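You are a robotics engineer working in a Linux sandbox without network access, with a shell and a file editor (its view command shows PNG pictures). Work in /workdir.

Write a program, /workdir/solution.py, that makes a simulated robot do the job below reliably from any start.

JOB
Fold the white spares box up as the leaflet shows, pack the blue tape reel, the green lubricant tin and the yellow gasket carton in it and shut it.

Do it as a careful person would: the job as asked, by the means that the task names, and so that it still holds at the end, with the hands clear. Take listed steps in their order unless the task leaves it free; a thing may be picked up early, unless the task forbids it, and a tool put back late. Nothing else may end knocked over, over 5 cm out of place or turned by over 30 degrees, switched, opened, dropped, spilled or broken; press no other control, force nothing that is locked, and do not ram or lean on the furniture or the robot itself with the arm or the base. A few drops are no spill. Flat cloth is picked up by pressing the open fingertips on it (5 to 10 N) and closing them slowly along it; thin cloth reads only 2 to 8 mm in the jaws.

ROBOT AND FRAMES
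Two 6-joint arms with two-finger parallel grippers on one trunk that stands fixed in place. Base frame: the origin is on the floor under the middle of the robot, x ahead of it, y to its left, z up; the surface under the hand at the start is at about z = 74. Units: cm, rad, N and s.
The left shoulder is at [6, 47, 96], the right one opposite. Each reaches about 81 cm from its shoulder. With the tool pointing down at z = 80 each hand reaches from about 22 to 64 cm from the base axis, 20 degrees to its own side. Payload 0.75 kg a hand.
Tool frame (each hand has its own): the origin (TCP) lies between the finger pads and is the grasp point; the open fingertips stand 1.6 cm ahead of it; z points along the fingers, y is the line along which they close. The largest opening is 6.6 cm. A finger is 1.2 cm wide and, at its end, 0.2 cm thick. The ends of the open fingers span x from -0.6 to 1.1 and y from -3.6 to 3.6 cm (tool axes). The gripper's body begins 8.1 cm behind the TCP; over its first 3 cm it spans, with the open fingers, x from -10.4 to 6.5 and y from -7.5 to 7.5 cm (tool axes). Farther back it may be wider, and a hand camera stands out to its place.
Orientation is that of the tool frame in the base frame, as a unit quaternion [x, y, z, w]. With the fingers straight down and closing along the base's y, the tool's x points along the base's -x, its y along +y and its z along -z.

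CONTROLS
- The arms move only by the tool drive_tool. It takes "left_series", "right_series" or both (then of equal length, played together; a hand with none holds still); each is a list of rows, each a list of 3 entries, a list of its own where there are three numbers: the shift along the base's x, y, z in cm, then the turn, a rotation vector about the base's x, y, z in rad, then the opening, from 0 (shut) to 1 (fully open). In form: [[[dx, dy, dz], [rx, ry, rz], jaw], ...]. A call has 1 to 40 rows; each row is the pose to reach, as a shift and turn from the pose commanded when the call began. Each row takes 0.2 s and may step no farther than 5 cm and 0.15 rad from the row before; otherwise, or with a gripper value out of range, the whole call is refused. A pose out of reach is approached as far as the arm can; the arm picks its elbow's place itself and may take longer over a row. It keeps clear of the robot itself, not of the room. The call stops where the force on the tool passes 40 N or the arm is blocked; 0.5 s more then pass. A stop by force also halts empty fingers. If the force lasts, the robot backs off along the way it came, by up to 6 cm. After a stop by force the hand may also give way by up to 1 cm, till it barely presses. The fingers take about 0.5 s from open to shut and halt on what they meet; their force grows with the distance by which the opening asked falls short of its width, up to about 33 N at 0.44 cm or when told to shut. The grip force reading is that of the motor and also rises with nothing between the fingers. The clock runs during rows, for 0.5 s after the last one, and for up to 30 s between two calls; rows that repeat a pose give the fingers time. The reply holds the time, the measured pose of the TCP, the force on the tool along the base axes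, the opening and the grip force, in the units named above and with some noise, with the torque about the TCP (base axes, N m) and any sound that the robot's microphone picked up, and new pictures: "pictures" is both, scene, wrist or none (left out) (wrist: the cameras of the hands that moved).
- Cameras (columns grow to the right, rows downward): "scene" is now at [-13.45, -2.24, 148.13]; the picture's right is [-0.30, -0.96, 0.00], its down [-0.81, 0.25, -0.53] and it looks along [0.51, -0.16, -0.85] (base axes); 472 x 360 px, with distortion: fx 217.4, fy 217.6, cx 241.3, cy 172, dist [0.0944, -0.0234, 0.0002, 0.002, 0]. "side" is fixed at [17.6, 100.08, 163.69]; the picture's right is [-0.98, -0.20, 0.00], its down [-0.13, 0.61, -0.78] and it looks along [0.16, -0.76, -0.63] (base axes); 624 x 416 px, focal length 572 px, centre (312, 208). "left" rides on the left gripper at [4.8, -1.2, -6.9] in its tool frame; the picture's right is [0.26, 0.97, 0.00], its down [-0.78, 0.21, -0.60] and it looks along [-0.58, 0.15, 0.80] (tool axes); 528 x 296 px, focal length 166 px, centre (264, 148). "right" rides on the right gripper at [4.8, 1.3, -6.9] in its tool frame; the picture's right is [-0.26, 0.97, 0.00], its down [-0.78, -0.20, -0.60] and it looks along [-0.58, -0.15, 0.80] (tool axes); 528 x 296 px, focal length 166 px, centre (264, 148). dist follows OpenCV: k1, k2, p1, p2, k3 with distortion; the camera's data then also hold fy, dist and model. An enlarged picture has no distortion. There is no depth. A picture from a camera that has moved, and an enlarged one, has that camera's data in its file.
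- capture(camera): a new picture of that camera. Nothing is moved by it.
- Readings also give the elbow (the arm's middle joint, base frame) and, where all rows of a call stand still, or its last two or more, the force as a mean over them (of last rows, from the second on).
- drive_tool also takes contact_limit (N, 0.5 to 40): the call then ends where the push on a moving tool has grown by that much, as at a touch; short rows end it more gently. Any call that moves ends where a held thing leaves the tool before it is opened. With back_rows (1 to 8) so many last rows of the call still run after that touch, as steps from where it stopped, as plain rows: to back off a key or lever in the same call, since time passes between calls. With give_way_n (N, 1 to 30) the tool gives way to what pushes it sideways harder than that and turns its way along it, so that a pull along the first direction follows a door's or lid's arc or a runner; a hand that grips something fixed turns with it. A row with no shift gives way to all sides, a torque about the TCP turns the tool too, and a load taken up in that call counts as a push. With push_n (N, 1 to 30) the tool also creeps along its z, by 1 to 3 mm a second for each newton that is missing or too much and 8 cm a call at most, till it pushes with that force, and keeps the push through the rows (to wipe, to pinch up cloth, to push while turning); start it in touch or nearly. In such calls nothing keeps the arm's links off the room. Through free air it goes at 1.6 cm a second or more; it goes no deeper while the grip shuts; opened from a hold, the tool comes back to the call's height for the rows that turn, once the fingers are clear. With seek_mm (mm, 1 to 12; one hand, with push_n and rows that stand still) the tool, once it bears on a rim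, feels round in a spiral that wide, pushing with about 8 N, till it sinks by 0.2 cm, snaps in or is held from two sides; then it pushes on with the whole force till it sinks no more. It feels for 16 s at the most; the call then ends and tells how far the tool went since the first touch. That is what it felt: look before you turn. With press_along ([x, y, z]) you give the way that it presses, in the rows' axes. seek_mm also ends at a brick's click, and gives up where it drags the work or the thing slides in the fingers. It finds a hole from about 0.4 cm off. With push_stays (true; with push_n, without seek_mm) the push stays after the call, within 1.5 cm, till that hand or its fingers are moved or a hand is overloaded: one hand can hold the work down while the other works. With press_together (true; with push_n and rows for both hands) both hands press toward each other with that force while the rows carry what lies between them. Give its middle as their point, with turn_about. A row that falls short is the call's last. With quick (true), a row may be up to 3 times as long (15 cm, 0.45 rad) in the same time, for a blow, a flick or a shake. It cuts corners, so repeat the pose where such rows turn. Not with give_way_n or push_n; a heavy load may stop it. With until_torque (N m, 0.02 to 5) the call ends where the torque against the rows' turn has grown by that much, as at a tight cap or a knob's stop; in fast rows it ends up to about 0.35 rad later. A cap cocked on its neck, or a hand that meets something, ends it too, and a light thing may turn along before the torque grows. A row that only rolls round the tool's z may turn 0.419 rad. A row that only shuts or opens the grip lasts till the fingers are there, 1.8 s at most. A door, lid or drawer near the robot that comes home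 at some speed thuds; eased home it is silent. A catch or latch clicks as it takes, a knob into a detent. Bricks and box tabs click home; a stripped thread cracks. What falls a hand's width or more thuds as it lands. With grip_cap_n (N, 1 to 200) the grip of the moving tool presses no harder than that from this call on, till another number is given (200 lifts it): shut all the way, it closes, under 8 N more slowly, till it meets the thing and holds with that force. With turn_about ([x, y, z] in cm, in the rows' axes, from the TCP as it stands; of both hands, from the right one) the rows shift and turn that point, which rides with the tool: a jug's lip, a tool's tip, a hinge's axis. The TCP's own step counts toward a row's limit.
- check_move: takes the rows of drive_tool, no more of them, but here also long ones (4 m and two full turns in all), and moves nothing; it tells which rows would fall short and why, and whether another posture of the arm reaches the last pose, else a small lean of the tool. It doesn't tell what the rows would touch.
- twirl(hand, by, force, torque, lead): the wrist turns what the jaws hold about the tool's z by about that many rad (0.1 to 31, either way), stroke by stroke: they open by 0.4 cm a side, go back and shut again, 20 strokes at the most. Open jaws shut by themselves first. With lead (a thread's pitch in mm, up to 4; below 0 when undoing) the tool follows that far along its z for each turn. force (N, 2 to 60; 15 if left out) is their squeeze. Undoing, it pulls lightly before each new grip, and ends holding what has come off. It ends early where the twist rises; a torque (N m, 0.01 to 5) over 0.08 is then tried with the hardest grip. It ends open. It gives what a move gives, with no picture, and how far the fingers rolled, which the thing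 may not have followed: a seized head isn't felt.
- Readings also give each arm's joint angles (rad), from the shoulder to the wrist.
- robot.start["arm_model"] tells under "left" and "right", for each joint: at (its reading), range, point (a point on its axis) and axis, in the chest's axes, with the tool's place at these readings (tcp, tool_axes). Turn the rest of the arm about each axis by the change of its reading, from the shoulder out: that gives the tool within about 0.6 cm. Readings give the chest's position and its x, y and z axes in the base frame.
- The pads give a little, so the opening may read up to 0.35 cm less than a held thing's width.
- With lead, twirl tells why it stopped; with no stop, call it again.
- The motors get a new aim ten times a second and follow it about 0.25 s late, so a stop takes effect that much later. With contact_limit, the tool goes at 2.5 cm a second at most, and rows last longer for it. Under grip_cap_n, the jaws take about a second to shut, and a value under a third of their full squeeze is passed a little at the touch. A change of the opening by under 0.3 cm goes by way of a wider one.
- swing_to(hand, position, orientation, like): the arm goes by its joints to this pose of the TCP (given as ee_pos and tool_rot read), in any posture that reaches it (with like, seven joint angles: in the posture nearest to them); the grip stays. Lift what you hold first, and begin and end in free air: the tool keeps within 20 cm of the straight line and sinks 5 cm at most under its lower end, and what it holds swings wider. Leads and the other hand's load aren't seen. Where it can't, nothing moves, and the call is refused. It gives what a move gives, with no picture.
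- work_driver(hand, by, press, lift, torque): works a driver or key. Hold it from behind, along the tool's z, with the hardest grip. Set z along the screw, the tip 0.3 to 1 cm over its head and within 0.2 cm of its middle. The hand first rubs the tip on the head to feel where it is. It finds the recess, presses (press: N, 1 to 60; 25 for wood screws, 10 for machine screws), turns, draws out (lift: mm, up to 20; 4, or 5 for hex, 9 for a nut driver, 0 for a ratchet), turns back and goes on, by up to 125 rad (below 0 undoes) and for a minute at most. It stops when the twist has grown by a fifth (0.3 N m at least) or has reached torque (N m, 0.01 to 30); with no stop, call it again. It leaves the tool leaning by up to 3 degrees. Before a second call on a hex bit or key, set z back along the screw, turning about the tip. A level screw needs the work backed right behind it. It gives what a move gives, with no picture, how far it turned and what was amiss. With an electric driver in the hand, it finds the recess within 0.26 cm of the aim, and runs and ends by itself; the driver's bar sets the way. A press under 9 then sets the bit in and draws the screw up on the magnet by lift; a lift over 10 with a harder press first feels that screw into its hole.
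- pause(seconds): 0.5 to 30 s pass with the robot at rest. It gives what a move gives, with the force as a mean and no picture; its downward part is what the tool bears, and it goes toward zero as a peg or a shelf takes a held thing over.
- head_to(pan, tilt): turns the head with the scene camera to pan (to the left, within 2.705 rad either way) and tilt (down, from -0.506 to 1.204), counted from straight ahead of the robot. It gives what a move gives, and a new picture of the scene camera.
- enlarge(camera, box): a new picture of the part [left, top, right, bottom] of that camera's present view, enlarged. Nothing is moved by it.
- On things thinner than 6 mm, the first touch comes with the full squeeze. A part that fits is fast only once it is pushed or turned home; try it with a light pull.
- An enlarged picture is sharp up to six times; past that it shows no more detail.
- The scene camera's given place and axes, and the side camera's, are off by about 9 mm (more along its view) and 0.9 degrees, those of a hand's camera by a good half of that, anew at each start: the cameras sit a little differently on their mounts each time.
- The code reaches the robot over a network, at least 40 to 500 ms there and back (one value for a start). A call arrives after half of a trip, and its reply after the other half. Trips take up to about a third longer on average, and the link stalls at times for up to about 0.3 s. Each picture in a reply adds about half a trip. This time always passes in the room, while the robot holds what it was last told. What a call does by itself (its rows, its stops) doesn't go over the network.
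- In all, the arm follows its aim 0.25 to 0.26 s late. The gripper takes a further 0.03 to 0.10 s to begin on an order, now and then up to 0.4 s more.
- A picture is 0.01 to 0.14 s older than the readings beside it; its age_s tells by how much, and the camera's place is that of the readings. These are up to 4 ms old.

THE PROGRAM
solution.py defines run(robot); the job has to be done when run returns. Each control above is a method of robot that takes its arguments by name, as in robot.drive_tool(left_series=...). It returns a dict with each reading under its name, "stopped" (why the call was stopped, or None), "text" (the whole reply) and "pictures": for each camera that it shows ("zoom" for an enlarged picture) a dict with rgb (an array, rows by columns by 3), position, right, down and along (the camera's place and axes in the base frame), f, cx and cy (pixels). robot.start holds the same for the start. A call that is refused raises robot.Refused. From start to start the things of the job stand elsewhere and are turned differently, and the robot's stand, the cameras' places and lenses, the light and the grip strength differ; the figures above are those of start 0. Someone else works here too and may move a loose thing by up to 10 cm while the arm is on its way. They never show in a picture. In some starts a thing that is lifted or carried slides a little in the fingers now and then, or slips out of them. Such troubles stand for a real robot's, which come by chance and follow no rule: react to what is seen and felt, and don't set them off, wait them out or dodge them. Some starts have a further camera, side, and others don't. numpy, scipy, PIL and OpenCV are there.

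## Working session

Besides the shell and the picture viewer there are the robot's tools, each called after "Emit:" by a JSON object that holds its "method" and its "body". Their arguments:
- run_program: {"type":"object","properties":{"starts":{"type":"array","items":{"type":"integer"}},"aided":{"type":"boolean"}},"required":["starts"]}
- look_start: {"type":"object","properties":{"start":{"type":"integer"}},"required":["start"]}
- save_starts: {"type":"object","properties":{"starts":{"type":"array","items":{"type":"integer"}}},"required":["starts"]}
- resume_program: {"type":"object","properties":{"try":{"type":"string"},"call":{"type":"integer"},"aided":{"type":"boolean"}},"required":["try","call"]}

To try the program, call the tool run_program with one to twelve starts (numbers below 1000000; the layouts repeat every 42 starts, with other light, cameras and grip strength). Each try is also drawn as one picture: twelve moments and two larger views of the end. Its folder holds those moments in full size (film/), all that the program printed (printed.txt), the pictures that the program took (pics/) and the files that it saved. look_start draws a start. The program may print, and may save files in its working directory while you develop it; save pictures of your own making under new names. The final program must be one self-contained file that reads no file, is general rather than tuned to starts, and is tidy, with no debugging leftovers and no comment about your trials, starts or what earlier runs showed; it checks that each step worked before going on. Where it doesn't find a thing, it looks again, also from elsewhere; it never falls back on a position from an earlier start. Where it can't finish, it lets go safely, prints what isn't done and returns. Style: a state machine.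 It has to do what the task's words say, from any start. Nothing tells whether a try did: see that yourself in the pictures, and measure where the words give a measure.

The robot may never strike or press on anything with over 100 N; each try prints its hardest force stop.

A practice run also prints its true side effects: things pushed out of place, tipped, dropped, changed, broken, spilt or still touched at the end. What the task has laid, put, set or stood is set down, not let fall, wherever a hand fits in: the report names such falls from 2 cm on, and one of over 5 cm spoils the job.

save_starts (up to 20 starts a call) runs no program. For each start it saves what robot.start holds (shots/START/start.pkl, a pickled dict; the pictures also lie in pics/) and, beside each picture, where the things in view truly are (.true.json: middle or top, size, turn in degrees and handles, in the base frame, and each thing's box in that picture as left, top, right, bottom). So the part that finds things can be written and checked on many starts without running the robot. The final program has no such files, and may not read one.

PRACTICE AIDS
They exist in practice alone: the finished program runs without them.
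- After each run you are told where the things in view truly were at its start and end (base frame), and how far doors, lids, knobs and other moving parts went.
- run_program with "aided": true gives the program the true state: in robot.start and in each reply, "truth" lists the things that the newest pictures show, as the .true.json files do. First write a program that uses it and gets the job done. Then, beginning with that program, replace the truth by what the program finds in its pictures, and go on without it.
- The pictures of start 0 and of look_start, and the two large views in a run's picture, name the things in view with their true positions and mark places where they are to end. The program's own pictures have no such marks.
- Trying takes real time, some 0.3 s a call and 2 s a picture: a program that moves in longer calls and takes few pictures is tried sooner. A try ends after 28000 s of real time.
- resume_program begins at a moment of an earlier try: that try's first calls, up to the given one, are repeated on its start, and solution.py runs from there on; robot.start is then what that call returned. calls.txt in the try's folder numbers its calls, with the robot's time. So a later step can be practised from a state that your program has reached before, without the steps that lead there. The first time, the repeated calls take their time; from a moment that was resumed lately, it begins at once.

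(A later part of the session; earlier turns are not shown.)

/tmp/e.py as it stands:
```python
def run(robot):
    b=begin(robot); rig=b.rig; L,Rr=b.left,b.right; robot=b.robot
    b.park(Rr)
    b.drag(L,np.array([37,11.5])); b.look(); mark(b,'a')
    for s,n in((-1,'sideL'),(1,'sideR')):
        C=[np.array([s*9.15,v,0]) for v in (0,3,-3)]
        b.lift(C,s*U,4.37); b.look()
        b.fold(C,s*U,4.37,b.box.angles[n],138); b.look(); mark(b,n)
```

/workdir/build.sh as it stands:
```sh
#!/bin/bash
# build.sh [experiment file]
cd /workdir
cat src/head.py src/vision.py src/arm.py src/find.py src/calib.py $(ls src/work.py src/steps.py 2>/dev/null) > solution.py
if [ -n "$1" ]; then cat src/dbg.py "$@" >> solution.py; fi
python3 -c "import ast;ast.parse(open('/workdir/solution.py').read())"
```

```bash
cd /workdir; cat src/find.py src/calib.py; cat tools/zm.sh tools/dev.py; sed -i 's#$(ls src/work.py src/steps.py 2>/dev/null)#src/work.py src/steps.py#' build.sh; ./build.sh /tmp/e.py; ls runs | tail -5
```

```text
# ---------------------------------------------------------------- finding the blank
MAP_X, MAP_Y, MAP_STEP = (5.0, 80.0), (-40.0, 65.0), 0.25


def map_points(height):
    x, y = np.meshgrid(np.arange(*MAP_X, MAP_STEP), np.arange(*MAP_Y, MAP_STEP), indexing='ij')
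    return np.dstack([x, y, np.full_like(x, height)])


def find_blank(view):
    """The flat blank, as the turn and place at which its outline best parts white from table brown."""
    px = view.project(map_points(TABLE + CARD))
    light, brown = view.sample(view.light, px), view.sample(view.brown, px)
    seen = view.inside(px)
    white_level = np.percentile(light[seen], 95)
    white = (light > white_level - 0.45) & seen
    table = (brown > np.median(brown[white]) + 0.25) & ~white & seen
    half = int(30 / MAP_STEP)
    white, table = (np.pad(m.astype(np.float32), half) for m in (white, table))
    best = (-np.inf,)
    for yaw in np.radians(np.arange(-180, 180, 4)):
        shape = np.zeros((2 * half + 1,) * 2, np.uint8)
        for _, _, _, outline in PANELS.values():
            corners = np.array(outline) @ turn([0, 0, yaw])[:2, :2].T / MAP_STEP + half
            cv2.fillPoly(shape, [np.round(corners[:, ::-1]).astype(np.int32)], 1)
        ring = (cv2.dilate(shape, np.ones((13, 13), np.uint8)) - shape).astype(np.float32)
        shape = shape.astype(np.float32)
        score = (cv2.matchTemplate(white, 0.3 * shape - ring, cv2.TM_CCORR)
                 + cv2.matchTemplate(table, ring - 1.5 * shape, cv2.TM_CCORR))
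        i, j = np.unravel_index(np.argmax(score), score.shape)
        if score[i, j] > best[0]:
            best = (score[i, j], MAP_X[0] + i * MAP_STEP, MAP_Y[0] + j * MAP_STEP, yaw)
    return Box([best[1], best[2], TABLE], best[3]), best[0] * MAP_STEP ** 2


# ---------------------------------------------------------------- clearance
# Corners of the hand's body, from the middle of the fingertips, in tool axes.
BODY = np.array([(x, y, z) for x in (-2, 2) for y in (-7.6, 7.6) for z in (-9.3, -12.5)]
                + [(x, y, z) for x, z in ((4, -8.8), (7.5, -10), (7.5, -16), (-10.4, -11.5), (-12, -16))
                   for y in (-3, 3)] + [(0, 0, -21.5)])
STAND_EDGE, STAND_TOP = 18.5, 84.0


def clearance(tip, R):
    """How far the hand's body stays from the table and from the robot's own stand."""
    p = np.vstack([tip + BODY @ R.T, tip - R[:, 2] * np.array([[0], [4], [7]])])
    stand = np.maximum(p[:, 0] - STAND_EDGE, p[:, 2] - STAND_TOP)
    return min(p[:len(BODY), 2].min() - TABLE, stand.min() - 1.0)


# ---------------------------------------------------------------- calibration
def camera_on_fingers(arm, pic):
    """How far the hand camera sits from its given place, told by the open fingertips' outline, and how well that fits."""
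    view = View(pic)
    tip, R = arm.forward(arm.q - arm.offsets)[:2]
    points, normals = [], []
    for side in (-1, 1):
        corners = np.array([(0.92, 0.9, -2), (0.5, 0.15, 0), (0.5, 0, 0), (-0.5, 0, 0), (-1.1, 0.14, -2)])
        corners = tip + ((corners + [0, OPENING / 2, 0]) * [1, side, 1]) @ R.T
        px = view.project(corners)
        for i in (0, 2, 3):
            normal = unit((px[i + 1] - px[i])[::-1] * [1, -1])
            normal *= np.sign(normal @ (px[i] - px.mean(0)))
            for s in np.linspace(0.1, 0.9, 7):
                points.append(corners[i] + s * (corners[i + 1] - corners[i]))
                normals.append(normal)
    points, normals = np.array(points), np.array(normals)
    best = np.zeros(3)
    for span, step, gap in ((2.1, 0.15, 6), (0.3, 0.05, 3), (0.08, 0.016, 1.2)):
        grid = best + np.stack(np.meshgrid(*[np.arange(-span, span + 1e-6, step)] * 3), -1).reshape(-1, 3)
        px = view.project(points - (grid @ R.T)[:, None])
        rise = view.sample(view.light, px + gap * normals) - view.sample(view.light, px - gap * normals)
        score = np.tanh(rise / 0.8).mean(1)
        best = grid[np.argmax(score)]
    return best, np.mean(rise[np.argmax(score)] > 0.2)


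class Calibration:
    """Joint offsets and camera mounts of both arms, from pictures of the blank while it lies still."""
    OFFSETS = np.array([0.03, 0.012, 0.012, 0.07, 0.02, 0.07])
    MOUNT = np.array([0.6, 0.6, 0.6, 0.005, 0.005, 0.005])
    SCENE = np.array([1.0, 1.0, 1.0, 0.016, 0.016, 0.016])
    NOISE = np.diag([0.08] * 3 + [0.003] * 3) ** 2

    def __init__(self, rig, box, scene_pic):
        self.rig, self.box = rig, box
        self.shots = [(None, scene_pic, None)]
        self.scene = np.zeros(6)
        self.fingers = {}

    def add(self, arm, pic):
        self.shots.append((arm, pic, arm.q - arm.offsets))

    def scene_view(self, pic, slack=(0.05, 0.0005)):
        view = View(pic, slack)
        view.R, view.eye = turn(self.scene[3:]) @ view.R, view.eye + self.scene[:3]
        view.pivot = view.eye.copy()
        return view

    def measure(self, shot, wide):
        """What one picture says about the unknowns: (J, information, its vector, share of edges found)."""
        arm, pic, q = shot
        J = np.zeros((6, 34))
        if arm is None:
            view = self.scene_view(pic, (2.0, 0.03) if wide else (0.5, 0.01))
            J[:, 28:] = np.eye(6)
        else:
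            view = arm.view(pic, q + arm.offsets, (2.0, 0.08) if wide else (0.5, 0.02))
            c = 4 + 12 * HANDS.index(arm.hand)
            J[:, c:c + 6] = arm.jacobian(q + arm.offsets)
            J[:, c + 6:c + 12] = np.kron(np.eye(2), arm.forward(q + arm.offsets)[1])
        J[:3, :3] = -np.eye(3)
        J[:, 3] = -np.r_[np.cross([0, 0, 1], view.pivot - self.box.origin), 0, 0, 1]
        share, count, cov = fit(self.box.copy(), [view], reach=2.5 if wide else 0.6, rounds=18 if wide else 11)
        H = np.linalg.inv(cov[6:, 6:])
        seen = H - np.diag(1 / np.repeat(view.slack, 3) ** 2)
        soften = np.linalg.inv(np.eye(6) + seen @ self.NOISE)
        return J, soften @ seen, soften @ H @ view.twist, share if count > 25 else 0

    def refine(self, wide=()):
        arms = [self.rig.arms[h] for h in HANDS]
        found = [self.measure(shot, i in wide) for i, shot in enumerate(self.shots)]
        now = np.concatenate([[0, 0, self.box.origin[2] - TABLE, 0]]
                             + [np.r_[a.offsets, a.mount] for a in arms] + [self.scene])
        sigma = np.concatenate([[10, 10, 0.2, 1]] + [np.r_[self.OFFSETS, self.MOUNT]] * 2 + [self.SCENE])
        for hand, mount in self.fingers.items():
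            c = 10 + 12 * HANDS.index(hand)
            now[c:c + 3] -= mount
            sigma[c:c + 3] = 0.05
        good = [f for f in found if f[3] > 0.6]
        trust = np.ones(len(good))
        for _ in range(6):
            H = np.diag(1 / sigma ** 2) + sum(k * J.T @ W @ J for k, (J, W, _, _) in zip(trust, good))
            d = np.linalg.solve(H, -now / sigma ** 2 + sum(k * J.T @ g for k, (J, _, g, _) in zip(trust, good)))
            misfit = [(g - W @ J @ d) @ np.linalg.pinv(W, 1e-9) @ (g - W @ J @ d) for J, W, g, _ in good]
            trust = 1 / (1 + np.array(misfit) / 25)
        self.box.origin += d[:3]
        self.box.R = turn([0, 0, d[3]]) @ self.box.R
        for i, arm in enumerate(arms):
            change = d[4 + 12 * i:10 + 12 * i]
            arm.offsets, arm.goal, arm.q = arm.offsets + change, arm.goal + change, arm.q + change
            arm.tip, arm.R = arm.forward(arm.q)[:2]
            arm.mount = arm.mount + d[10 + 12 * i:16 + 12 * i]
        self.scene = self.scene + d[28:]
        return [round(float(f[3]), 2) for f in found], np.round(misfit, 0)

    def postures(self, arm, count):
        """Postures above the blank that see much of its outline and differ well from each other."""
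        rng = np.random.default_rng(1)
        outline = self.box.world(np.c_[SAMPLES[:, 1:3], np.zeros(len(SAMPLES))])
        options = []
        for _ in range(1500):
            tip = np.r_[rng.uniform([30, -12], [50, 40]), TABLE + rng.uniform(7, 13)]
            a, b = rng.uniform(0, 2 * np.pi, 2)
            R = axes(lean(rng.uniform(0, 32), [np.cos(a), np.sin(a)]), [np.cos(b), np.sin(b), 0])
            d = (outline - tip) @ R - [4.8, 0, -8.5]
            depth = d @ [-0.6, 0, 0.8]
            share = np.mean((np.abs(d[:, 1]) < 1.3 * depth) & (np.abs(d @ [-0.8, 0, -0.6] + 0.25 * depth) < 0.5 * depth))
            if share < 0.55 or clearance(tip, R) < 6 or (tip + BODY @ R.T)[:, 0].max() > 58:
                continue
            q = arm.posture(tip, R)
            if q is not None and q[2] > 0.6 and 0.35 < q[4] < 1.8 and abs(q[3]) < 1.0 and -1.2 < q[5] < 2.4:
                J = np.c_[arm.jacobian(q), np.kron(np.eye(2), R)] * np.r_[self.OFFSETS, self.MOUNT]
                options.append((q, share * J.T @ np.linalg.inv(self.NOISE) @ J, share))
            if len(options) >= 60:
                break
        if len(options) < count:
            raise Failed(f'the {arm.hand} hand cannot look at the blank')
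        chosen = [max(options, key=lambda o: o[2])]
        while len(chosen) < count:
            H = np.eye(12) + sum(o[1] for o in chosen)
            chosen.append(max(options, key=lambda o: np.linalg.slogdet(H + o[1])[1]))
        return [o[0] for o in chosen]
#!/bin/bash
# montage of zooms of latest run: cols scale [first last]
d=${RUN:-$(ls -d /workdir/runs/* | sort -V | tail -1)}
python3 /workdir/tools/mont.py /tmp/m.png $1 $2 $(ls $d/pics/*${PAT:-zoom}*.png | sed -n "${3:-1},${4:-99}p")
import pickle, os, time, glob, sys, json
for _f in ('head','vision','arm','find','calib','work','steps'):
    if os.path.exists(f'/workdir/src/{_f}.py'): exec(open(f'/workdir/src/{_f}.py').read())
np.set_printoptions(precision=2,suppress=True,linewidth=200)
def draw(box,view,sc=1.5):
    im=cv2.resize(view.rgb,None,fx=sc,fy=sc,interpolation=cv2.INTER_CUBIC)
    k,w,px,n,t=visible_edges(box,view)
    for p,tt in zip(px,t): cv2.circle(im,tuple(np.round(((p+.5)*sc-.5)*8).astype(int)),9,(255,0,0) if tt else (0,90,255),-1,cv2.LINE_AA,3)
    return im
def sheet(ims,n,out='/tmp/m.png'):
    H=max(i.shape[0] for i in ims);W=max(i.shape[1] for i in ims)
    o=np.zeros((H*((len(ims)+n-1)//n),W*n,3),np.uint8)
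    for i,m in enumerate(ims): o[(i//n)*H:(i//n)*H+m.shape[0],(i%n)*W:(i%n)*W+m.shape[1]]=m
    cv2.imwrite(out,o[...,::-1])
def ld(f): return pickle.load(open(f,'rb'))
def truth0(s):
    seen={}
    for f in glob.glob(f'/workdir/shots/{s}/pics/*.true.json'):
        for t in json.load(open(f))['things']: seen[t['name']]=t
    return seen
019_start31
020_start31
021_start31
022_start31
023_start10
```

Emit:
{"method": "run_program", "body": {"starts": [10], "aided": true}}

```text
start 10: the program crashed; ended at 124 s after 31 calls; force stops 0; side effects: none; picture: runs/024_start10/film.png
truly, at the start (base frame, cm): white spares box middle [44.9, 10.3, 74.1], turned 3.0 degrees; blue tape reel middle [32.3, -7.4, 74.8], turned -166.0 degrees; white spares box inside top [44.9, 10.5, 74.3], turned 3.0 degrees; green lubricant tin middle [44.9, -12.2, 74.9], turned -114.0 degrees; yellow gasket carton middle [62.5, -13.3, 74.9], turned -23.0 degrees; black diffuser middle [36.1, -29.2, 75.2], turned -90.0 degrees; black diffuser middle [27.3, -29.2, 75.2], turned -90.0 degrees; white spares box left back ear middle [33.2, 17.8, 74.1], turned to 0.0 degrees (shut 90.0, open 0.0); white spares box left front ear middle [34.0, 1.5, 74.1], turned to -0.0 degrees (shut 90.0, open 0.0); white spares box left side middle [33.6, 9.8, 74.1], turned to 0.0 degrees (shut 90.0, open 0.0); white spares box inner wall middle [45.5, -2.7, 74.1], turned to 0.0 degrees (shut 90.0, open 0.0); white spares box left lid wing middle [33.9, 25.7, 74.1], turned to 0.0 degrees (shut 90.0, open 0.0); black diffuser middle [44.9, -29.2, 75.2], turned -90.0 degrees; white spares box wall top middle [45.4, -0.2, 74.1], turned to -0.0 degrees (shut 90.0, open 0.0); white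 spares box back wall middle [44.5, 18.4, 74.1], turned to -0.0 degrees (shut 90.0, open 0.0); white spares box front wall middle [45.3, 2.2, 74.1], turned to -0.0 degrees (shut 90.0, open 0.0)
truly, at the end (base frame, cm): white spares box middle [37.6, 11.9, 74.1], turned 2.0 degrees; blue tape reel middle [32.2, -7.6, 74.8], turned -165.0 degrees; white spares box inside top [37.6, 12.1, 74.3], turned 2.0 degrees; green lubricant tin middle [44.9, -12.2, 74.9], turned -114.0 degrees; yellow gasket carton middle [62.5, -13.3, 74.9], turned -23.0 degrees; white spares box back wall middle [37.3, 20.0, 74.2], turned to 0.0 degrees (shut 90.0, open 0.0); white spares box left back ear middle [26.0, 19.4, 74.2], turned to 0.3 degrees (shut 90.0, open 0.0); white spares box left side middle [26.3, 11.4, 74.2], turned to 0.4 degrees (shut 90.0, open 0.0); white spares box lid middle [37.0, 27.5, 74.2], turned to -0.0 degrees (shut 90.0, open 0.0); white spares box front wall middle [38.0, 3.9, 74.2], turned to 0.1 degrees (shut 90.0, open 0.0); white spares box right back ear middle [48.6, 20.4, 74.2], turned to 0.3 degrees (shut 90.0, open 0.0); white spares box right side middle [48.9, 12.4, 74.2], turned to 0.4 degrees (shut 90.0, open 0.0); white spares box wall top middle [38.1, 1.4, 74.2], turned to 0.0 degrees (shut 90.0, open 0.0); white spares box left lid wing middle [26.7, 27.4, 74.2], turned to 0.1 degrees (shut 90.0, open 0.0); white spares box right lid wing middle [47.2, 28.2, 74.2], turned to 0.1 degrees (shut 90.0, open 0.0); white spares box left front ear middle [26.7, 3.2, 74.2], turned to -0.0 degrees (shut 90.0, open 0.0)
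truly, parts that move: white spares box left back ear turns from 90 (shut) to 0 (open) degrees: 0 at the start, 0 to 0.3 on the way, 0.3 at the end; white spares box left front ear turns from 90 (shut) to 0 (open) degrees: -0 at the start, -0 to -0 on the way, -0 at the end; white spares box left side turns from 90 (shut) to 0 (open) degrees: 0 at the start, 0 to 0.4 on the way, 0.4 at the end; white spares box inner wall turns from 90 (shut) to 0 (open) degrees: 0 at the start, 0 to 0 on the way, 0 at the end; white spares box left lid wing turns from 90 (shut) to 0 (open) degrees: 0 at the start, 0 to 0.1 on the way, 0.1 at the end; white spares box wall top turns from 90 (shut) to 0 (open) degrees: -0 at the start, -0 to -0 on the way, 0 at the end; white spares box back wall turns from 90 (shut) to 0 (open) degrees: -0 at the start, -0 to 0.2 on the way, 0 at the end; white spares box front wall turns from 90 (shut) to 0 (open) degrees: -0 at the start, -0 to 0.2 on the way, 0.1 at the end
([0.99, 0.72, 0.92, 0.9, 0.86, 0.89, 0.94, 0.98, 0.93, 0.98, 0.93], array([0., 5., 1., 2., 1., 1., 2., 5., 3., 6., 5.]))
box [-0.48 -0.01  0.  ] [44.42 10.29 74.01] 3.1
 l tip [-0.56  1.88  0.16] [-0.39  4.86  0.16] goal [-0.    3.    0.58] F [ 2. -3. 10.] w 2.99 ff 0.0
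 l tip [-5.88  2.33  0.33] [-5.74  5.31  0.28] goal [-4.38  4.23  0.16] F [ 8. -4. 13.] w 2.98 ff 0.1
 l tip [-8.74  3.93  0.18] [-8.62  6.92  0.19] goal [-7.82  4.98  0.3 ] F [ 8. -4. 12.] w 3.0 ff 0.0
 l tip [-7.76  3.8   0.26] [-7.56  6.76  0.24] goal [-7.82  4.98  0.18] F [-6.  1. 11.] w 2.96 ff 0.1
   see ([37.6, 11.9, 74.1], 2.0, 0) {}
== mark a call 31
   choose left (2, -1, -20) 44.34 [ 1.16  0.69  1.36 -0.16  1.41 -0.31]
Traceback (most recent call last):
  File "solution.py", line 989, in run
    b.lift(C,s*U,4.37); b.look()
    ~~~~~~^^^^^^^^^^^^
  File "solution.py", line 870, in lift
    arm, side, sway = self.stand_astride([c - depth * out + CARD * UP for c in creases], out, (-2.4, 38))
                      ~~~~~~~~~~~~~~~~~~^^^^^^^^^^^^^^^^^^^^^^^^^^^^^^^^^^^^^^^^^^^^^^^^^^^^^^^^^^^^^^^^^
  File "solution.py", line 846, in stand_astride
    arm, q, (k, side, sway) = self.choose(options)
                              ~~~~~~~~~~~^^^^^^^^^
  File "solution.py", line 799, in choose
    raise Failed('no hand reaches the work')
sol.Failed: no hand reaches the work
```

View /workdir/runs/024_start10/film.png

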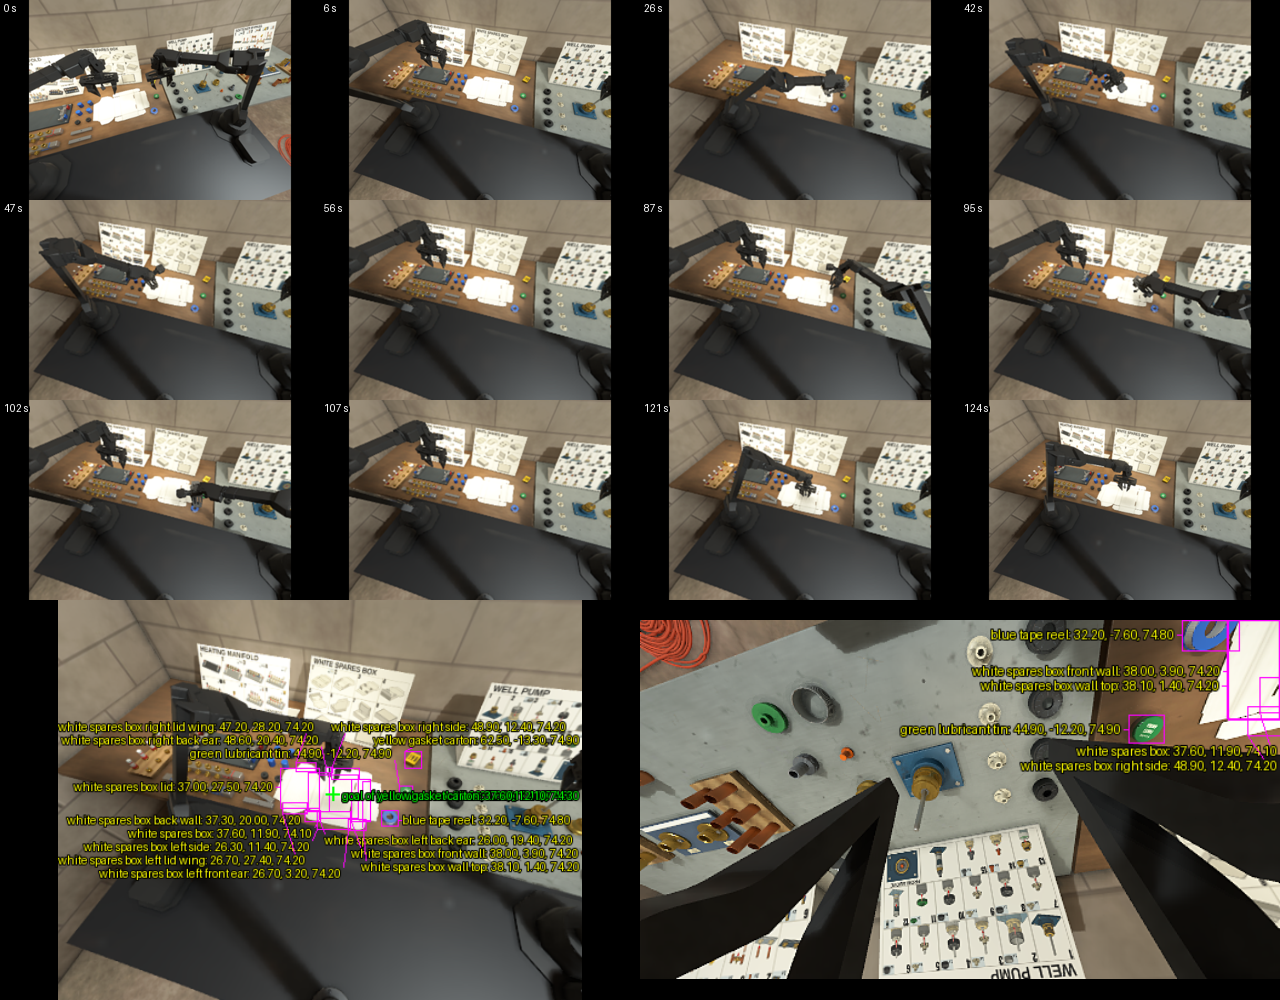

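```bash
cd /workdir; sed -i 's/np.array(\[37,11.5\])/np.array([40.5,13])/' /tmp/e.py; ./build.sh /tmp/e.py
```

```text
(no output)
```

Emit:
{"method": "run_program", "body": {"starts": [10], "aided": true}}

```text
start 10: the program ran to its end; ended at 108 s after 76 calls; force stops 2, the hardest at 49 N; side effects: none; picture: runs/025_start10/film.png
truly, at the start (base frame, cm): white spares box middle [44.9, 10.3, 74.1], turned 3.0 degrees; blue tape reel middle [32.3, -7.4, 74.8], turned -166.0 degrees; white spares box inside top [44.9, 10.5, 74.3], turned 3.0 degrees; green lubricant tin middle [44.9, -12.2, 74.9], turned -114.0 degrees; yellow gasket carton middle [62.5, -13.3, 74.9], turned -23.0 degrees; black diffuser middle [36.1, -29.2, 75.2], turned -90.0 degrees; black diffuser middle [27.3, -29.2, 75.2], turned -90.0 degrees; white spares box left back ear middle [33.2, 17.8, 74.1], turned to 0.0 degrees (shut 90.0, open 0.0); white spares box left front ear middle [34.0, 1.5, 74.1], turned to -0.0 degrees (shut 90.0, open 0.0); white spares box left side middle [33.6, 9.8, 74.1], turned to 0.0 degrees (shut 90.0, open 0.0); white spares box inner wall middle [45.5, -2.7, 74.1], turned to 0.0 degrees (shut 90.0, open 0.0); white spares box left lid wing middle [33.9, 25.7, 74.1], turned to 0.0 degrees (shut 90.0, open 0.0); black diffuser middle [44.9, -29.2, 75.2], turned -90.0 degrees; white spares box wall top middle [45.4, -0.2, 74.1], turned to -0.0 degrees (shut 90.0, open 0.0); white spares box back wall middle [44.5, 18.4, 74.1], turned to -0.0 degrees (shut 90.0, open 0.0); white spares box front wall middle [45.3, 2.2, 74.1], turned to -0.0 degrees (shut 90.0, open 0.0)
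truly, at the end (base frame, cm): white spares box middle [42.1, 13.2, 74.1], turned -1.0 degrees; blue tape reel middle [32.3, -7.4, 74.8], turned -166.0 degrees; white spares box inside top [42.1, 13.4, 74.3], turned -1.0 degrees; green lubricant tin middle [44.9, -12.2, 74.9], turned -114.0 degrees; yellow gasket carton middle [62.5, -13.3, 74.9], turned -23.0 degrees; white spares box right side middle [53.4, 13.1, 74.2], turned to 0.5 degrees (shut 90.0, open 0.0); white spares box right back ear middle [53.5, 21.1, 74.2], turned to 0.4 degrees (shut 90.0, open 0.0); white spares box right front ear middle [53.2, 4.8, 74.2], turned to 0.3 degrees (shut 90.0, open 0.0); white spares box front wall middle [41.9, 5.2, 74.2], turned to 0.2 degrees (shut 90.0, open 0.0); white spares box back wall middle [42.2, 21.3, 74.2], turned to 0.0 degrees (shut 90.0, open 0.0); white spares box wall top middle [41.9, 2.7, 74.2], turned to -0.0 degrees (shut 90.0, open 0.0); white spares box inner wall middle [41.9, 0.2, 74.2], turned to -0.0 degrees (shut 90.0, open 0.0); white spares box right lid wing middle [52.6, 28.9, 74.2], turned to 0.1 degrees (shut 90.0, open 0.0); white spares box lid middle [42.3, 28.9, 74.2], turned to -0.0 degrees (shut 90.0, open 0.0); white spares box left side middle [30.8, 13.4, 74.2], turned to 0.6 degrees (shut 90.0, open 0.0); white spares box left back ear middle [30.9, 21.5, 74.2], turned to 0.5 degrees (shut 90.0, open 0.0)
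truly, parts that move: white spares box left back ear turns from 90 (shut) to 0 (open) degrees: 0 at the start, 0 to 0.6 on the way, 0.5 at the end; white spares box left front ear turns from 90 (shut) to 0 (open) degrees: -0 at the start, -0 to 0.6 on the way, 0.5 at the end; white spares box left side turns from 90 (shut) to 0 (open) degrees: 0 at the start, 0 to 1.1 on the way, 0.6 at the end; white spares box inner wall turns from 90 (shut) to 0 (open) degrees: 0 at the start, 0 to 0 on the way, -0 at the end; white spares box left lid wing turns from 90 (shut) to 0 (open) degrees: 0 at the start, 0 to 0.4 on the way, 0.4 at the end; white spares box wall top turns from 90 (shut) to 0 (open) degrees: -0 at the start, -0 to -0 on the way, -0 at the end; white spares box back wall turns from 90 (shut) to 0 (open) degrees: -0 at the start, -0 to 0.2 on the way, 0 at the end; white spares box front wall turns from 90 (shut) to 0 (open) degrees: -0 at the start, -0 to 0.7 on the way, 0.2 at the end
24  1.22] F [-5.  3.  1.] w 2.7 ff 0.0
   see ([39.0, 14.0, 74.1], -2.0, 0) {}
   choose left (0, -1, 0) 0.94 [ 0.96  0.38  1.87  0.05  0.93 -0.68]
 l tip [-14.16  -0.17   0.66] [-7.57 -0.18  0.31] goal [-10.82   0.01   0.45] F [ 2. -1. 12.] w 6.6 ff 0.0
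 l tip [-11.06   0.13   2.83] [-7.59 -0.02  0.27] goal [-9.39 -0.18  1.83] F [-11.   5.  30.] w 4.32 ff 0.1
 l tip [-9.66  0.08  1.79] [-7.61 -0.02  0.29] goal [-8.75 -0.02  1.24] F [-12.   4.  30.] w 2.54 ff 0.0
 l tip [-8.3   0.06  0.73] [-7.64  0.03  0.25] goal [-8.05 -0.02  0.66] F [-11.  -0.  30.] w 0.81 ff 0.0
   see ([38.9, 14.1, 74.1], -2.0, 0) {}
   STOP 40 stopped in row 2 (left hand): the force on the tool passed its limit at 49 N (the readings are from after the 
 l tip [-9.07  0.07  1.68] [-7.38 -0.01  0.38] goal [-8.23  0.03  1.03] F [-4.  4.  5.] w 2.14 ff 0.0
   see ([40.8, 13.5, 74.1], -2.0, 0) {}
== mark sideL call 42
   choose left (0, 1, 0) 0.66 [ 0.64  0.95  0.82  0.02  1.41 -0.97]
 l tip [7.65 0.07 0.25] [14.26  0.02 -0.02] goal [10.71  0.    0.14] F [ 2. -1.  6.] w 6.61 ff 0.4
 l tip [7.9  0.13 0.16] [13.62  0.08 -0.09] goal [10.45  0.07  0.11] F [ 2.  0. 14.] w 5.73 ff 3.6
 l tip [7.88 0.08 0.12] [13.61  0.   -0.06] goal [10.45  0.07  0.11] F [-7.  5. 23.] w 5.73 ff 3.3
 l tip [7.95 0.1  0.22] [13.6   0.03  0.82] goal [10.68  0.08  0.42] F [ 0.  0. 27.] w 5.69 ff 6.2
 l tip [ 8.38 -0.21  0.24] [11.1  -0.19  1.04] goal [10.6   0.1   1.09] F [-6.  4. 24.] w 2.83 ff 0.0
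 l tip [ 9.24 -0.3   0.28] [ 9.24 -0.3   0.28] goal [ 9.57 -0.21  0.93] F [ 3. -4. 18.] w 0.0 ff 18.5
 l tip [ 9.15 -0.42  0.26] [ 9.15 -0.42  0.26] goal [ 9.2  -0.3   0.26] F [-1. -0. 25.] w 0.0 ff 17.6
   see ([42.5, 12.9, 74.1], -1.0, 0) {}
 l tip [7.31 0.07 0.27] [12.55  0.42  3.88] goal [10.1  -0.02  2.2 ] F [-5.  6. 23.] w 6.37 ff 0.1
   see ([42.0, 13.1, 74.2], -1.0, 0) {}
   choose left (0, 1, 0) 0.45 [ 0.65  0.92  0.87 -0.03  1.31 -0.92]
 l tip [7.59 0.18 0.26] [14.19  0.1   0.6 ] goal [10.81  0.    0.45] F [ 3. -1. 10.] w 6.61 ff 0.1
 l tip [7.76 0.04 0.29] [11.62  0.4   3.4 ] goal [9.41 0.18 1.79] F [ 2. -0. 25.] w 4.97 ff 0.1
 l tip [7.87 0.06 0.31] [10.43  0.32  2.37] goal [8.92 0.04 1.26] F [ 1.  1. 26.] w 3.3 ff 0.1
 l tip [7.98 0.03 0.34] [8.94 0.13 1.11] goal [8.31 0.06 0.68] F [ 1.  1. 24.] w 1.24 ff 0.0
   see ([42.4, 13.0, 74.1], -1.0, 0) {}
 l tip [7.58 0.16 0.37] [12.55  0.57  4.32] goal [10.1   0.13  2.46] F [-2.  4. 24.] w 6.36 ff 0.0
   see ([42.1, 13.2, 74.1], -1.0, 0) {}
== mark sideR call 76
```

```bash
cd /workdir; cat runs/025_start10/printed.txt | head -24; grep -n "" runs/021_start31/printed.txt | head -30
```

```text
box [-0.48 -0.01  0.  ] [44.42 10.29 74.01] 3.1
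 l tip [-0.57  1.81  0.21] [-0.4   4.82  0.21] goal [-0.    3.    0.58] F [-0. -1. 10.] w 3.01 ff 0.1
 l tip [-4.33  4.82  0.2 ] [-4.18  7.89  0.22] goal [-3.65  5.76  0.21] F [ 7. -6. 11.] w 3.07 ff 1.4
   see ([40.3, 13.5, 74.1], 1.0, 0) {}
== mark a call 10
   choose left (0, -1, 0) 0.43 [ 0.99  0.4   1.84 -0.05  0.88 -0.53]
 l tip [-14.     0.06   0.07] [-7.44  0.07  0.27] goal [-10.72   0.01   0.14] F [-1.  1. 11.] w 6.57 ff 0.1
 l tip [-13.74   0.29   0.15] [-7.86  0.25  0.26] goal [-10.23   0.07   0.14] F [ 0. -2.  5.] w 5.88 ff 6.8
 l tip [-13.7    0.28   0.19] [-7.92  0.32  0.25] goal [-10.23   0.07   0.14] F [ 3. -4. 13.] w 5.78 ff 4.4
 l tip [-12.88   0.73   0.81] [-8.89  0.76  0.28] goal [-10.74   0.32   0.55] F [ 3. -2. 13.] w 4.03 ff 1.8
 l tip [-11.52   1.45   0.82] [-9.82  1.42  0.27] goal [-10.76   0.76   0.89] F [ 1. -1. 10.] w 1.79 ff 0.1
 l tip [-10.45   1.85   0.23] [-10.45   1.85   0.22] goal [-10.55   1.42   0.69] F [-2. -4. 15.] w 0.01 ff 0.1
 l tip [-10.4    1.83   0.23] [-10.39   1.83   0.23] goal [-10.41   1.85   0.2 ] F [-5. -3. 25.] w 0.01 ff 0.1
   see ([37.6, 14.6, 74.1], -3.0, 0) {}
   STOP 24 stopped in row 2 (left hand): the force on the tool passed its limit at 48 N (the readings are from after the 
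 l tip [-9.81  0.23  2.06] [-7.7   0.25  0.38] goal [-8.76  0.24  1.22] F [-5.  3.  1.] w 2.7 ff 0.0
   see ([39.0, 14.0, 74.1], -2.0, 0) {}
   choose left (0, -1, 0) 0.94 [ 0.96  0.38  1.87  0.05  0.93 -0.68]
 l tip [-14.16  -0.17   0.66] [-7.57 -0.18  0.31] goal [-10.82   0.01   0.45] F [ 2. -1. 12.] w 6.6 ff 0.0
 l tip [-11.06   0.13   2.83] [-7.59 -0.02  0.27] goal [-9.39 -0.18  1.83] F [-11.   5.  30.] w 4.32 ff 0.1
 l tip [-9.66  0.08  1.79] [-7.61 -0.02  0.29] goal [-8.75 -0.02  1.24] F [-12.   4.  30.] w 2.54 ff 0.0
 l tip [-8.3   0.06  0.73] [-7.64  0.03  0.25] goal [-8.05 -0.02  0.66] F [-11.  -0.  30.] w 0.81 ff 0.0
   see ([38.9, 14.1, 74.1], -2.0, 0) {}
   STOP 40 stopped in row 2 (left hand): the force on the tool passed its limit at 49 N (the readings are from after the 
1:box [33.97 -0.71 74.07] -74.4
2:   see ([33.9, -0.9, 74.2], -73.0, 0) {'sideL': 23}
3: r tip [ 2.   -0.03  0.27] goal [ 2.  -0.   0.3] F [-5.  1. 23.] w 0.01  
4: l tip [-15.07  -0.08   0.5 ] goal [-15.   -0.    0.5] F [-3. -0.  4.] w 0.0  
5: l tip [-12.08  -0.06   0.46] goal [-12.   -0.    0.6] F [-5. -3.  3.] w 0.0  
6:   see ([34.0, -1.1, 74.1], -74.0, 0) {'sideL': 58}
7:== mark a call 36
8: l tip [-6.94 -0.02  1.57] goal [-6.45 -0.01  2.04] F [-16.  -1.   5.] w 0.0  
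9:   see ([34.0, -1.1, 74.1], -74.0, 0) {'sideL': 137, 'earBL': -5, 'earFL': -5}
10: l tip [-6.81  0.04  1.41] goal [-6.16 -0.    1.55] F [-22.  -4.  12.] w 0.0  
11:   see ([34.0, -1.2, 74.1], -74.0, 0) {'sideL': 142, 'earBL': -14, 'earFL': -14}
12: l tip [-6.61  0.1   1.3 ] goal [-5.96 -0.    1.01] F [-25.  -5.  20.] w 0.0  
13:   see ([34.1, -1.3, 74.1], -74.0, 0) {'sideL': 147, 'earBL': -27, 'earFL': -27}
14:   STOP 45 stopped in row 1 (left hand): the force on the tool passed its limit at 40 N (the readings are from after the 
15: l tip [-6.44  0.12  1.23] goal [-6.44  0.12  1.23] F [-5. -1.  5.] w 0.0 stopped in row 1 (left hand): the force on the tool passed its limit a 
16:   see ([34.1, -1.4, 74.1], -74.0, 0) {'sideL': 150, 'earBL': -44, 'earFL': -44}
17: l tip [-6.65  0.11  1.14] goal [-6.44  0.12  1.23] F [ 4.  0. 13.] w 0.18  
18:   see ([34.1, -1.4, 74.1], -74.0, 0) {'sideL': 149, 'earBL': -41, 'earFL': -42}
19: l tip [-11.53  -0.21   1.95] goal [-11.87   0.     2.03] F [ 4.  1. -3.] w 0.0  
20:   see ([34.2, -1.5, 74.1], -74.0, 0) {'sideL': 86, 'earFL': -20, 'earBL': -20}
21:   see ([34.2, -1.5, 74.1], -74.0, 0) {'sideL': 86, 'earBL': -20, 'earFL': -20}
22:== mark b call 54
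23: l tip [-11.1   -0.14   2.78] goal [-11.05  -0.     2.86] F [ 5.  1. -4.] w 0.0  
24:   see ([33.1, 0.6, 74.2], -76.0, 0) {'sideL': 64, 'sideR': 1, 'earBL': -12, 'earFL': -11}
25: l tip [-7.21  0.69  3.17] goal [-6.81 -0.01  2.47] F [-5. -2.  2.] w 0.0  
26:   see ([33.1, 0.6, 74.2], -76.0, 0) {'sideL': 69, 'sideR': 1, 'earBL': -14, 'earFL': -13}
27: l tip [-11.85   0.06   2.  ] goal [-12.02  -0.01   1.82] F [4. 0. 1.] w 0.0  
28:   see ([32.9, 1.5, 74.1], -77.0, 0) {'sideL': 58, 'sideR': 1, 'earBL': -8, 'earFL': -7}
29: l tip [-7.25  0.68  2.54] goal [-6.8  -0.    2.48] F [-6. -2.  2.] w 0.0  
30:   see ([32.8, 1.5, 74.1], -77.0, 0) {'sideL': 70, 'sideR': 1, 'earBL': -14, 'earFL': -13}
```

```bash
cd /workdir; ls runs/020_start31; for r in 017 018 019 020; do echo == $r; cut -c1-170 runs/${r}_*/printed.txt | head -24; done
```

```text
calls.txt
film
film.png
pics
printed.txt
solution.py
== 017
box [33.97 -0.71 74.07] -74.4
[-13.96   0.13   0.71  -7.37   0.12   1.06] l tip [-10.67   0.12   0.89] goal [-10.65  -0.     0.91] F [-5. -3.  1.] w 6.6  
[-14.     0.13  -0.03  -7.45   0.08   0.3 ] l tip [-10.73   0.11   0.14] goal [-10.65  -0.     0.11] F [ 3.  1. 17.] w 6.56  
[-13.68   0.17  -0.04  -8.17   0.13   0.21] l tip [-10.92   0.15   0.08] goal [-10.65  -0.     0.11] F [-2. -2. 18.] w 5.51  
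9.6
[-13.64   0.15   0.3   -8.46   0.12   0.22] l tip [-11.05   0.14   0.26] goal [-10.87   0.13   0.33] F [-4. -3. 17.] w 5.18  
9.5
[-13.55   0.15   0.74  -8.4    0.13   0.24] l tip [-10.97   0.14   0.49] goal [-10.85   0.13   0.54] F [-5. -3. 18.] w 5.18  
12.8
[-13.23   0.13   0.74  -9.09   0.12   0.29] l tip [-11.16   0.12   0.51] goal [-11.16   0.12   0.51] F [-3. -1.  0.] w 4.16 stopped in row 2 (left hand): the force on the
0.1
[-12.54   0.43   1.66  -8.8    0.44   0.65] l tip [-10.67   0.44   1.16] goal [-10.67   0.13   0.86] F [-6. -2.  1.] w 3.88  
0.1
[-12.25   0.39   1.64  -9.03   0.39   0.64] l tip [-10.64   0.39   1.14] goal [-10.55   0.12   0.86] F [-7. -2.  0.] w 3.37  
0.1
[-11.7    0.42   1.49  -9.06   0.42   0.67] l tip [-10.38   0.42   1.08] goal [-10.37   0.13   0.76] F [-6. -2.  2.] w 2.76  
0.0
   see ([33.6, -0.7, 74.2], -74.0, 0) {}
   see ([33.9, -1.2, 74.1], -73.0, 0) {}
   see ([33.9, -1.3, 74.1], -73.0, 0) {}
   see ([33.9, -1.3, 74.1], -73.0, 0) {}
 r tip [-1.7   0.02  1.  ] goal [-2. -0.  1.] F [ 8. -6. 39.] w 0.01  
 r tip [-0.8  -0.05  0.36] goal [-2.  -0.   0.3] F [-6.  5. 16.] w 0.01  
 l tip [-17.11  -0.2    0.23] goal [-17.11  -0.2    0.23] F [-1. -2.  2.] w 0.0 stopped in row 8 (left hand): the force on the tool passed its limit a 
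== 018
box [33.97 -0.71 74.07] -74.4
[-14.1    0.13   0.78  -7.51   0.12   1.13] l tip [-10.8    0.13   0.95] goal [-10.85  -0.     0.91] F [-3. -2.  2.] w 6.6  
[-13.93   0.22   0.02  -7.44   0.19   0.41] l tip [-10.69   0.2    0.22] goal [-10.85  -0.     0.11] F [ 6.  1. 17.] w 6.5  
[-13.7    0.14  -0.03  -8.52   0.1    0.22] l tip [-11.11   0.12   0.1 ] goal [-10.85  -0.     0.11] F [ 1. -1. 19.] w 5.18  
8.6
[-13.69   0.19   0.35  -8.49   0.17   0.23] l tip [-11.09   0.18   0.29] goal [-11.11   0.1    0.37] F [-3. -1. 17.] w 5.2  
8.8
   see ([33.4, -0.2, 74.1], -74.0, 0) {'sideL': 5}
[-13.6    0.21   0.74  -8.47   0.19   0.21] l tip [-11.04   0.2    0.48] goal [-11.1   0.1   0.6] F [-5. -2. 20.] w 5.16  
7.6
   see ([33.4, -0.2, 74.1], -74.0, 0) {'sideL': 11}
[-13.5    0.16   1.19  -8.48   0.14   0.25] l tip [-10.99   0.15   0.72] goal [-11.05   0.1    0.82] F [-7. -2. 21.] w 5.11  
8.9
   see ([33.5, -0.2, 74.1], -74.0, 0) {'sideL': 17}
[-13.33   0.18   1.66  -8.42   0.17   0.29] l tip [-10.88   0.17   0.97] goal [-10.97   0.1    1.03] F [-11.  -2.  24.] w 5.09  
7.6
   see ([33.5, -0.2, 74.1], -74.0, 0) {'sideL': 23}
== 019
box [33.97 -0.71 74.07] -74.4
[-14.22   0.06   0.62  -7.63   0.02   0.98] l tip [-10.92   0.04   0.8 ] goal [-10.85  -0.     0.91] F [-3. -2.  1.] w 6.6  
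[-14.17   0.1    0.01  -7.66   0.06   0.36] l tip [-10.91   0.08   0.19] goal [-10.85  -0.     0.11] F [ 3.  0. 16.] w 6.52  
[-13.68   0.1    0.01  -8.38   0.07   0.28] l tip [-11.03   0.08   0.14] goal [-10.85  -0.     0.11] F [ 1. -0. 19.] w 5.3  
8.3
[-13.52   0.14   1.11  -8.37   0.11   0.29] l tip [-10.94   0.12   0.7 ] goal [-10.99   0.07   0.74] F [-7. -3. 20.] w 5.21  
8.7
   see ([33.4, -0.2, 74.1], -74.0, 0) {'sideL': 15}
[-13.19   0.08   2.01  -8.33   0.06   0.35] l tip [-10.76   0.07   1.18] goal [-10.83   0.07   1.17] F [-9. -2. 21.] w 5.14  
8.4
   see ([33.5, -0.2, 74.1], -74.0, 0) {'sideL': 28}
[-12.74   0.04   2.64  -8.34   0.01   0.29] l tip [-10.54   0.02   1.46] goal [-10.61   0.07   1.56] F [-14.  -2.  26.] w 4.99  
7.8
   see ([33.5, -0.2, 74.1], -74.0, 0) {'sideL': 39}
[-12.19   0.09   3.24  -8.25   0.08   0.38] l tip [-10.22   0.08   1.81] goal [-10.35   0.07   1.82] F [-14.  -3.  28.] w 4.87  
9.2
   see ([33.5, -0.2, 74.1], -74.0, 0) {'sideL': 49}
   see ([34.1, -1.4, 74.1], -73.0, 0) {'sideL': 22}
   see ([34.1, -1.5, 74.1], -73.0, 0) {'sideL': 22}
   see ([33.9, -1.1, 74.1], -73.0, 0) {'sideL': 22}
 r tip [-0.04  0.1   0.98] goal [ 0. -0.  1.] F [ 2. -2.  1.] w 0.0  
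 r tip [-0.04  0.    0.3 ] goal [ 0.  -0.   0.3] F [-4.  1. 22.] w 0.0  
 l tip [-15.1   -0.05   0.41] goal [-15.   -0.    0.4] F [-2. -0.  4.] w 0.0  
 l tip [-11.94  -0.09   0.05] goal [-11.5  -0.    0.4] F [-10.  -2.   4.] w 0.0  
== 020
box [33.97 -0.71 74.07] -74.4
   see ([33.8, -0.8, 74.1], -73.0, 0) {'sideL': 22}
 r tip [ 2.03 -0.07  0.28] goal [ 2.  -0.   0.3] F [-3. -1. 25.] w 0.01  
 l tip [-15.06   0.02   0.43] goal [-15.   -0.    0.5] F [-2. -0.  2.] w 0.0  
 l tip [-12.49  -0.09   0.27] goal [-12.   -0.    0.6] F [-7. -2.  4.] w 0.0  
   see ([34.0, -1.0, 74.1], -73.0, 0) {'sideL': 63}
Traceback (most recent call last):
  File "solution.py", line 841, in run
    b.go(L,*[P(t) for t in np.linspace(20,90,5)]); b.see((-9,0,1),8); mark(b,'a')
                                                                      ~~~~^^^^^^^
  File "solution.py", line 813, in mark
    pickle.dump((b,t.n),open(f'/workdir/cache/ck_{name}.pkl','wb')); b.robot=b.rig.robot=t; print('== mark',name,'call',t.n)
    ~~~~~~~~~~~^^^^^^^^^^^^^^^^^^^^^^^^^^^^^^^^^^^^^^^^^^^^^^^^^^^^
_pickle.PicklingError: Can't pickle <class '<run_path>.Dev'>: import of module '<run_path>' failed
```

```bash
cd /workdir; awk '/^def run/,0' runs/019_start31/solution.py
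```

```text
def run(robot):
    b=Dev(robot); b.setup(); rig=b.rig; L,Rr=b.left,b.right
    def Rt(d): return axes(lean(d,[1,0]),[0,-1,0])
    R=Rt(3); s=1 if R[0,1]<0 else -1
    def F(): return np.r_[b.box.local(L.finger(s)),b.box.local(L.finger(-s))]
    def mid(A,w,R): return np.array(A)+s*w/2*R[:,1]
    A=np.array([-7.6,0,0.28]); w=6.5
    b.fly(L,mid(A,w,R)+[0,0,7],R,jaw=w/6.6); b.go(L,mid(A,w,R)+[0,0,.8]); rig.settle(L); b.log(L,F())
    b.go(L,mid(A,w,R)); b.bear(L,[0,0,-18]); b.log(L,F())
    rig.grip(L,0,grip_cap_n=9); b.log(L,F()); print(rig.reply['left_finger_force'])
    A=b.box.local(L.finger(-s)); A[2]=.28
    for d in (-10,-20,-30,-38):
        R=Rt(d)
        b.go(L,mid(A,L.width,R),R=R,step=.6); b.log(L,F()); print(rig.reply['left_finger_force']); b.see((-11,0,1),8)
        b.bear(L,[0,0,-15])
    rig.grip(L,1); b.see((-11,0,1),8); robot.pause(seconds=5); b.see((-11,0,1),8)
    b.bear(L,[0,0,0]); rig.shift(L,[0,0,7],step=2)
    b.see((-11,0,1),8)
    b.fly(L,[-17,0,9],Rt(45),jaw=0)
    b.fly(Rr,[0,0,7],axes(lean(35,[-1,0]),[0,-1,0]),jaw=0); b.go(Rr,[0,0,1.0]); rig.settle(Rr); b.log(Rr)
    b.go(Rr,[0,0,0.3]); b.bear(Rr,[0,0,-18]); b.log(Rr)
    b.go(L,[-16,0,2],step=2);rig.settle(L); b.go(L,[-15,0,.4]); rig.settle(L); b.log(L)
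    b.go(L,[-11.5,0,.4]); b.log(L);b.see((-11,0,1),8)
    def P(th,r=3.3):
        t=np.radians(th); return [-9.15-r*np.cos(t)-.3*np.sin(t),0,.14+r*np.sin(t)-.3*np.cos(t)]
    for th in (60,90,120,150):
        b.go(L,*[P(t) for t in np.linspace(20 if th==60 else th-50,th,5)]); rig.settle(L,tries=2); b.log(L); b.see((-11,0,1),8)
        b.go(L,*[P(t) for t in np.linspace(th,th-70 if th>60 else 10,5)]); b.log(L); b.see((-11,0,1),8)
    robot.pause(seconds=20); b.see((-11,0,1),8)
```

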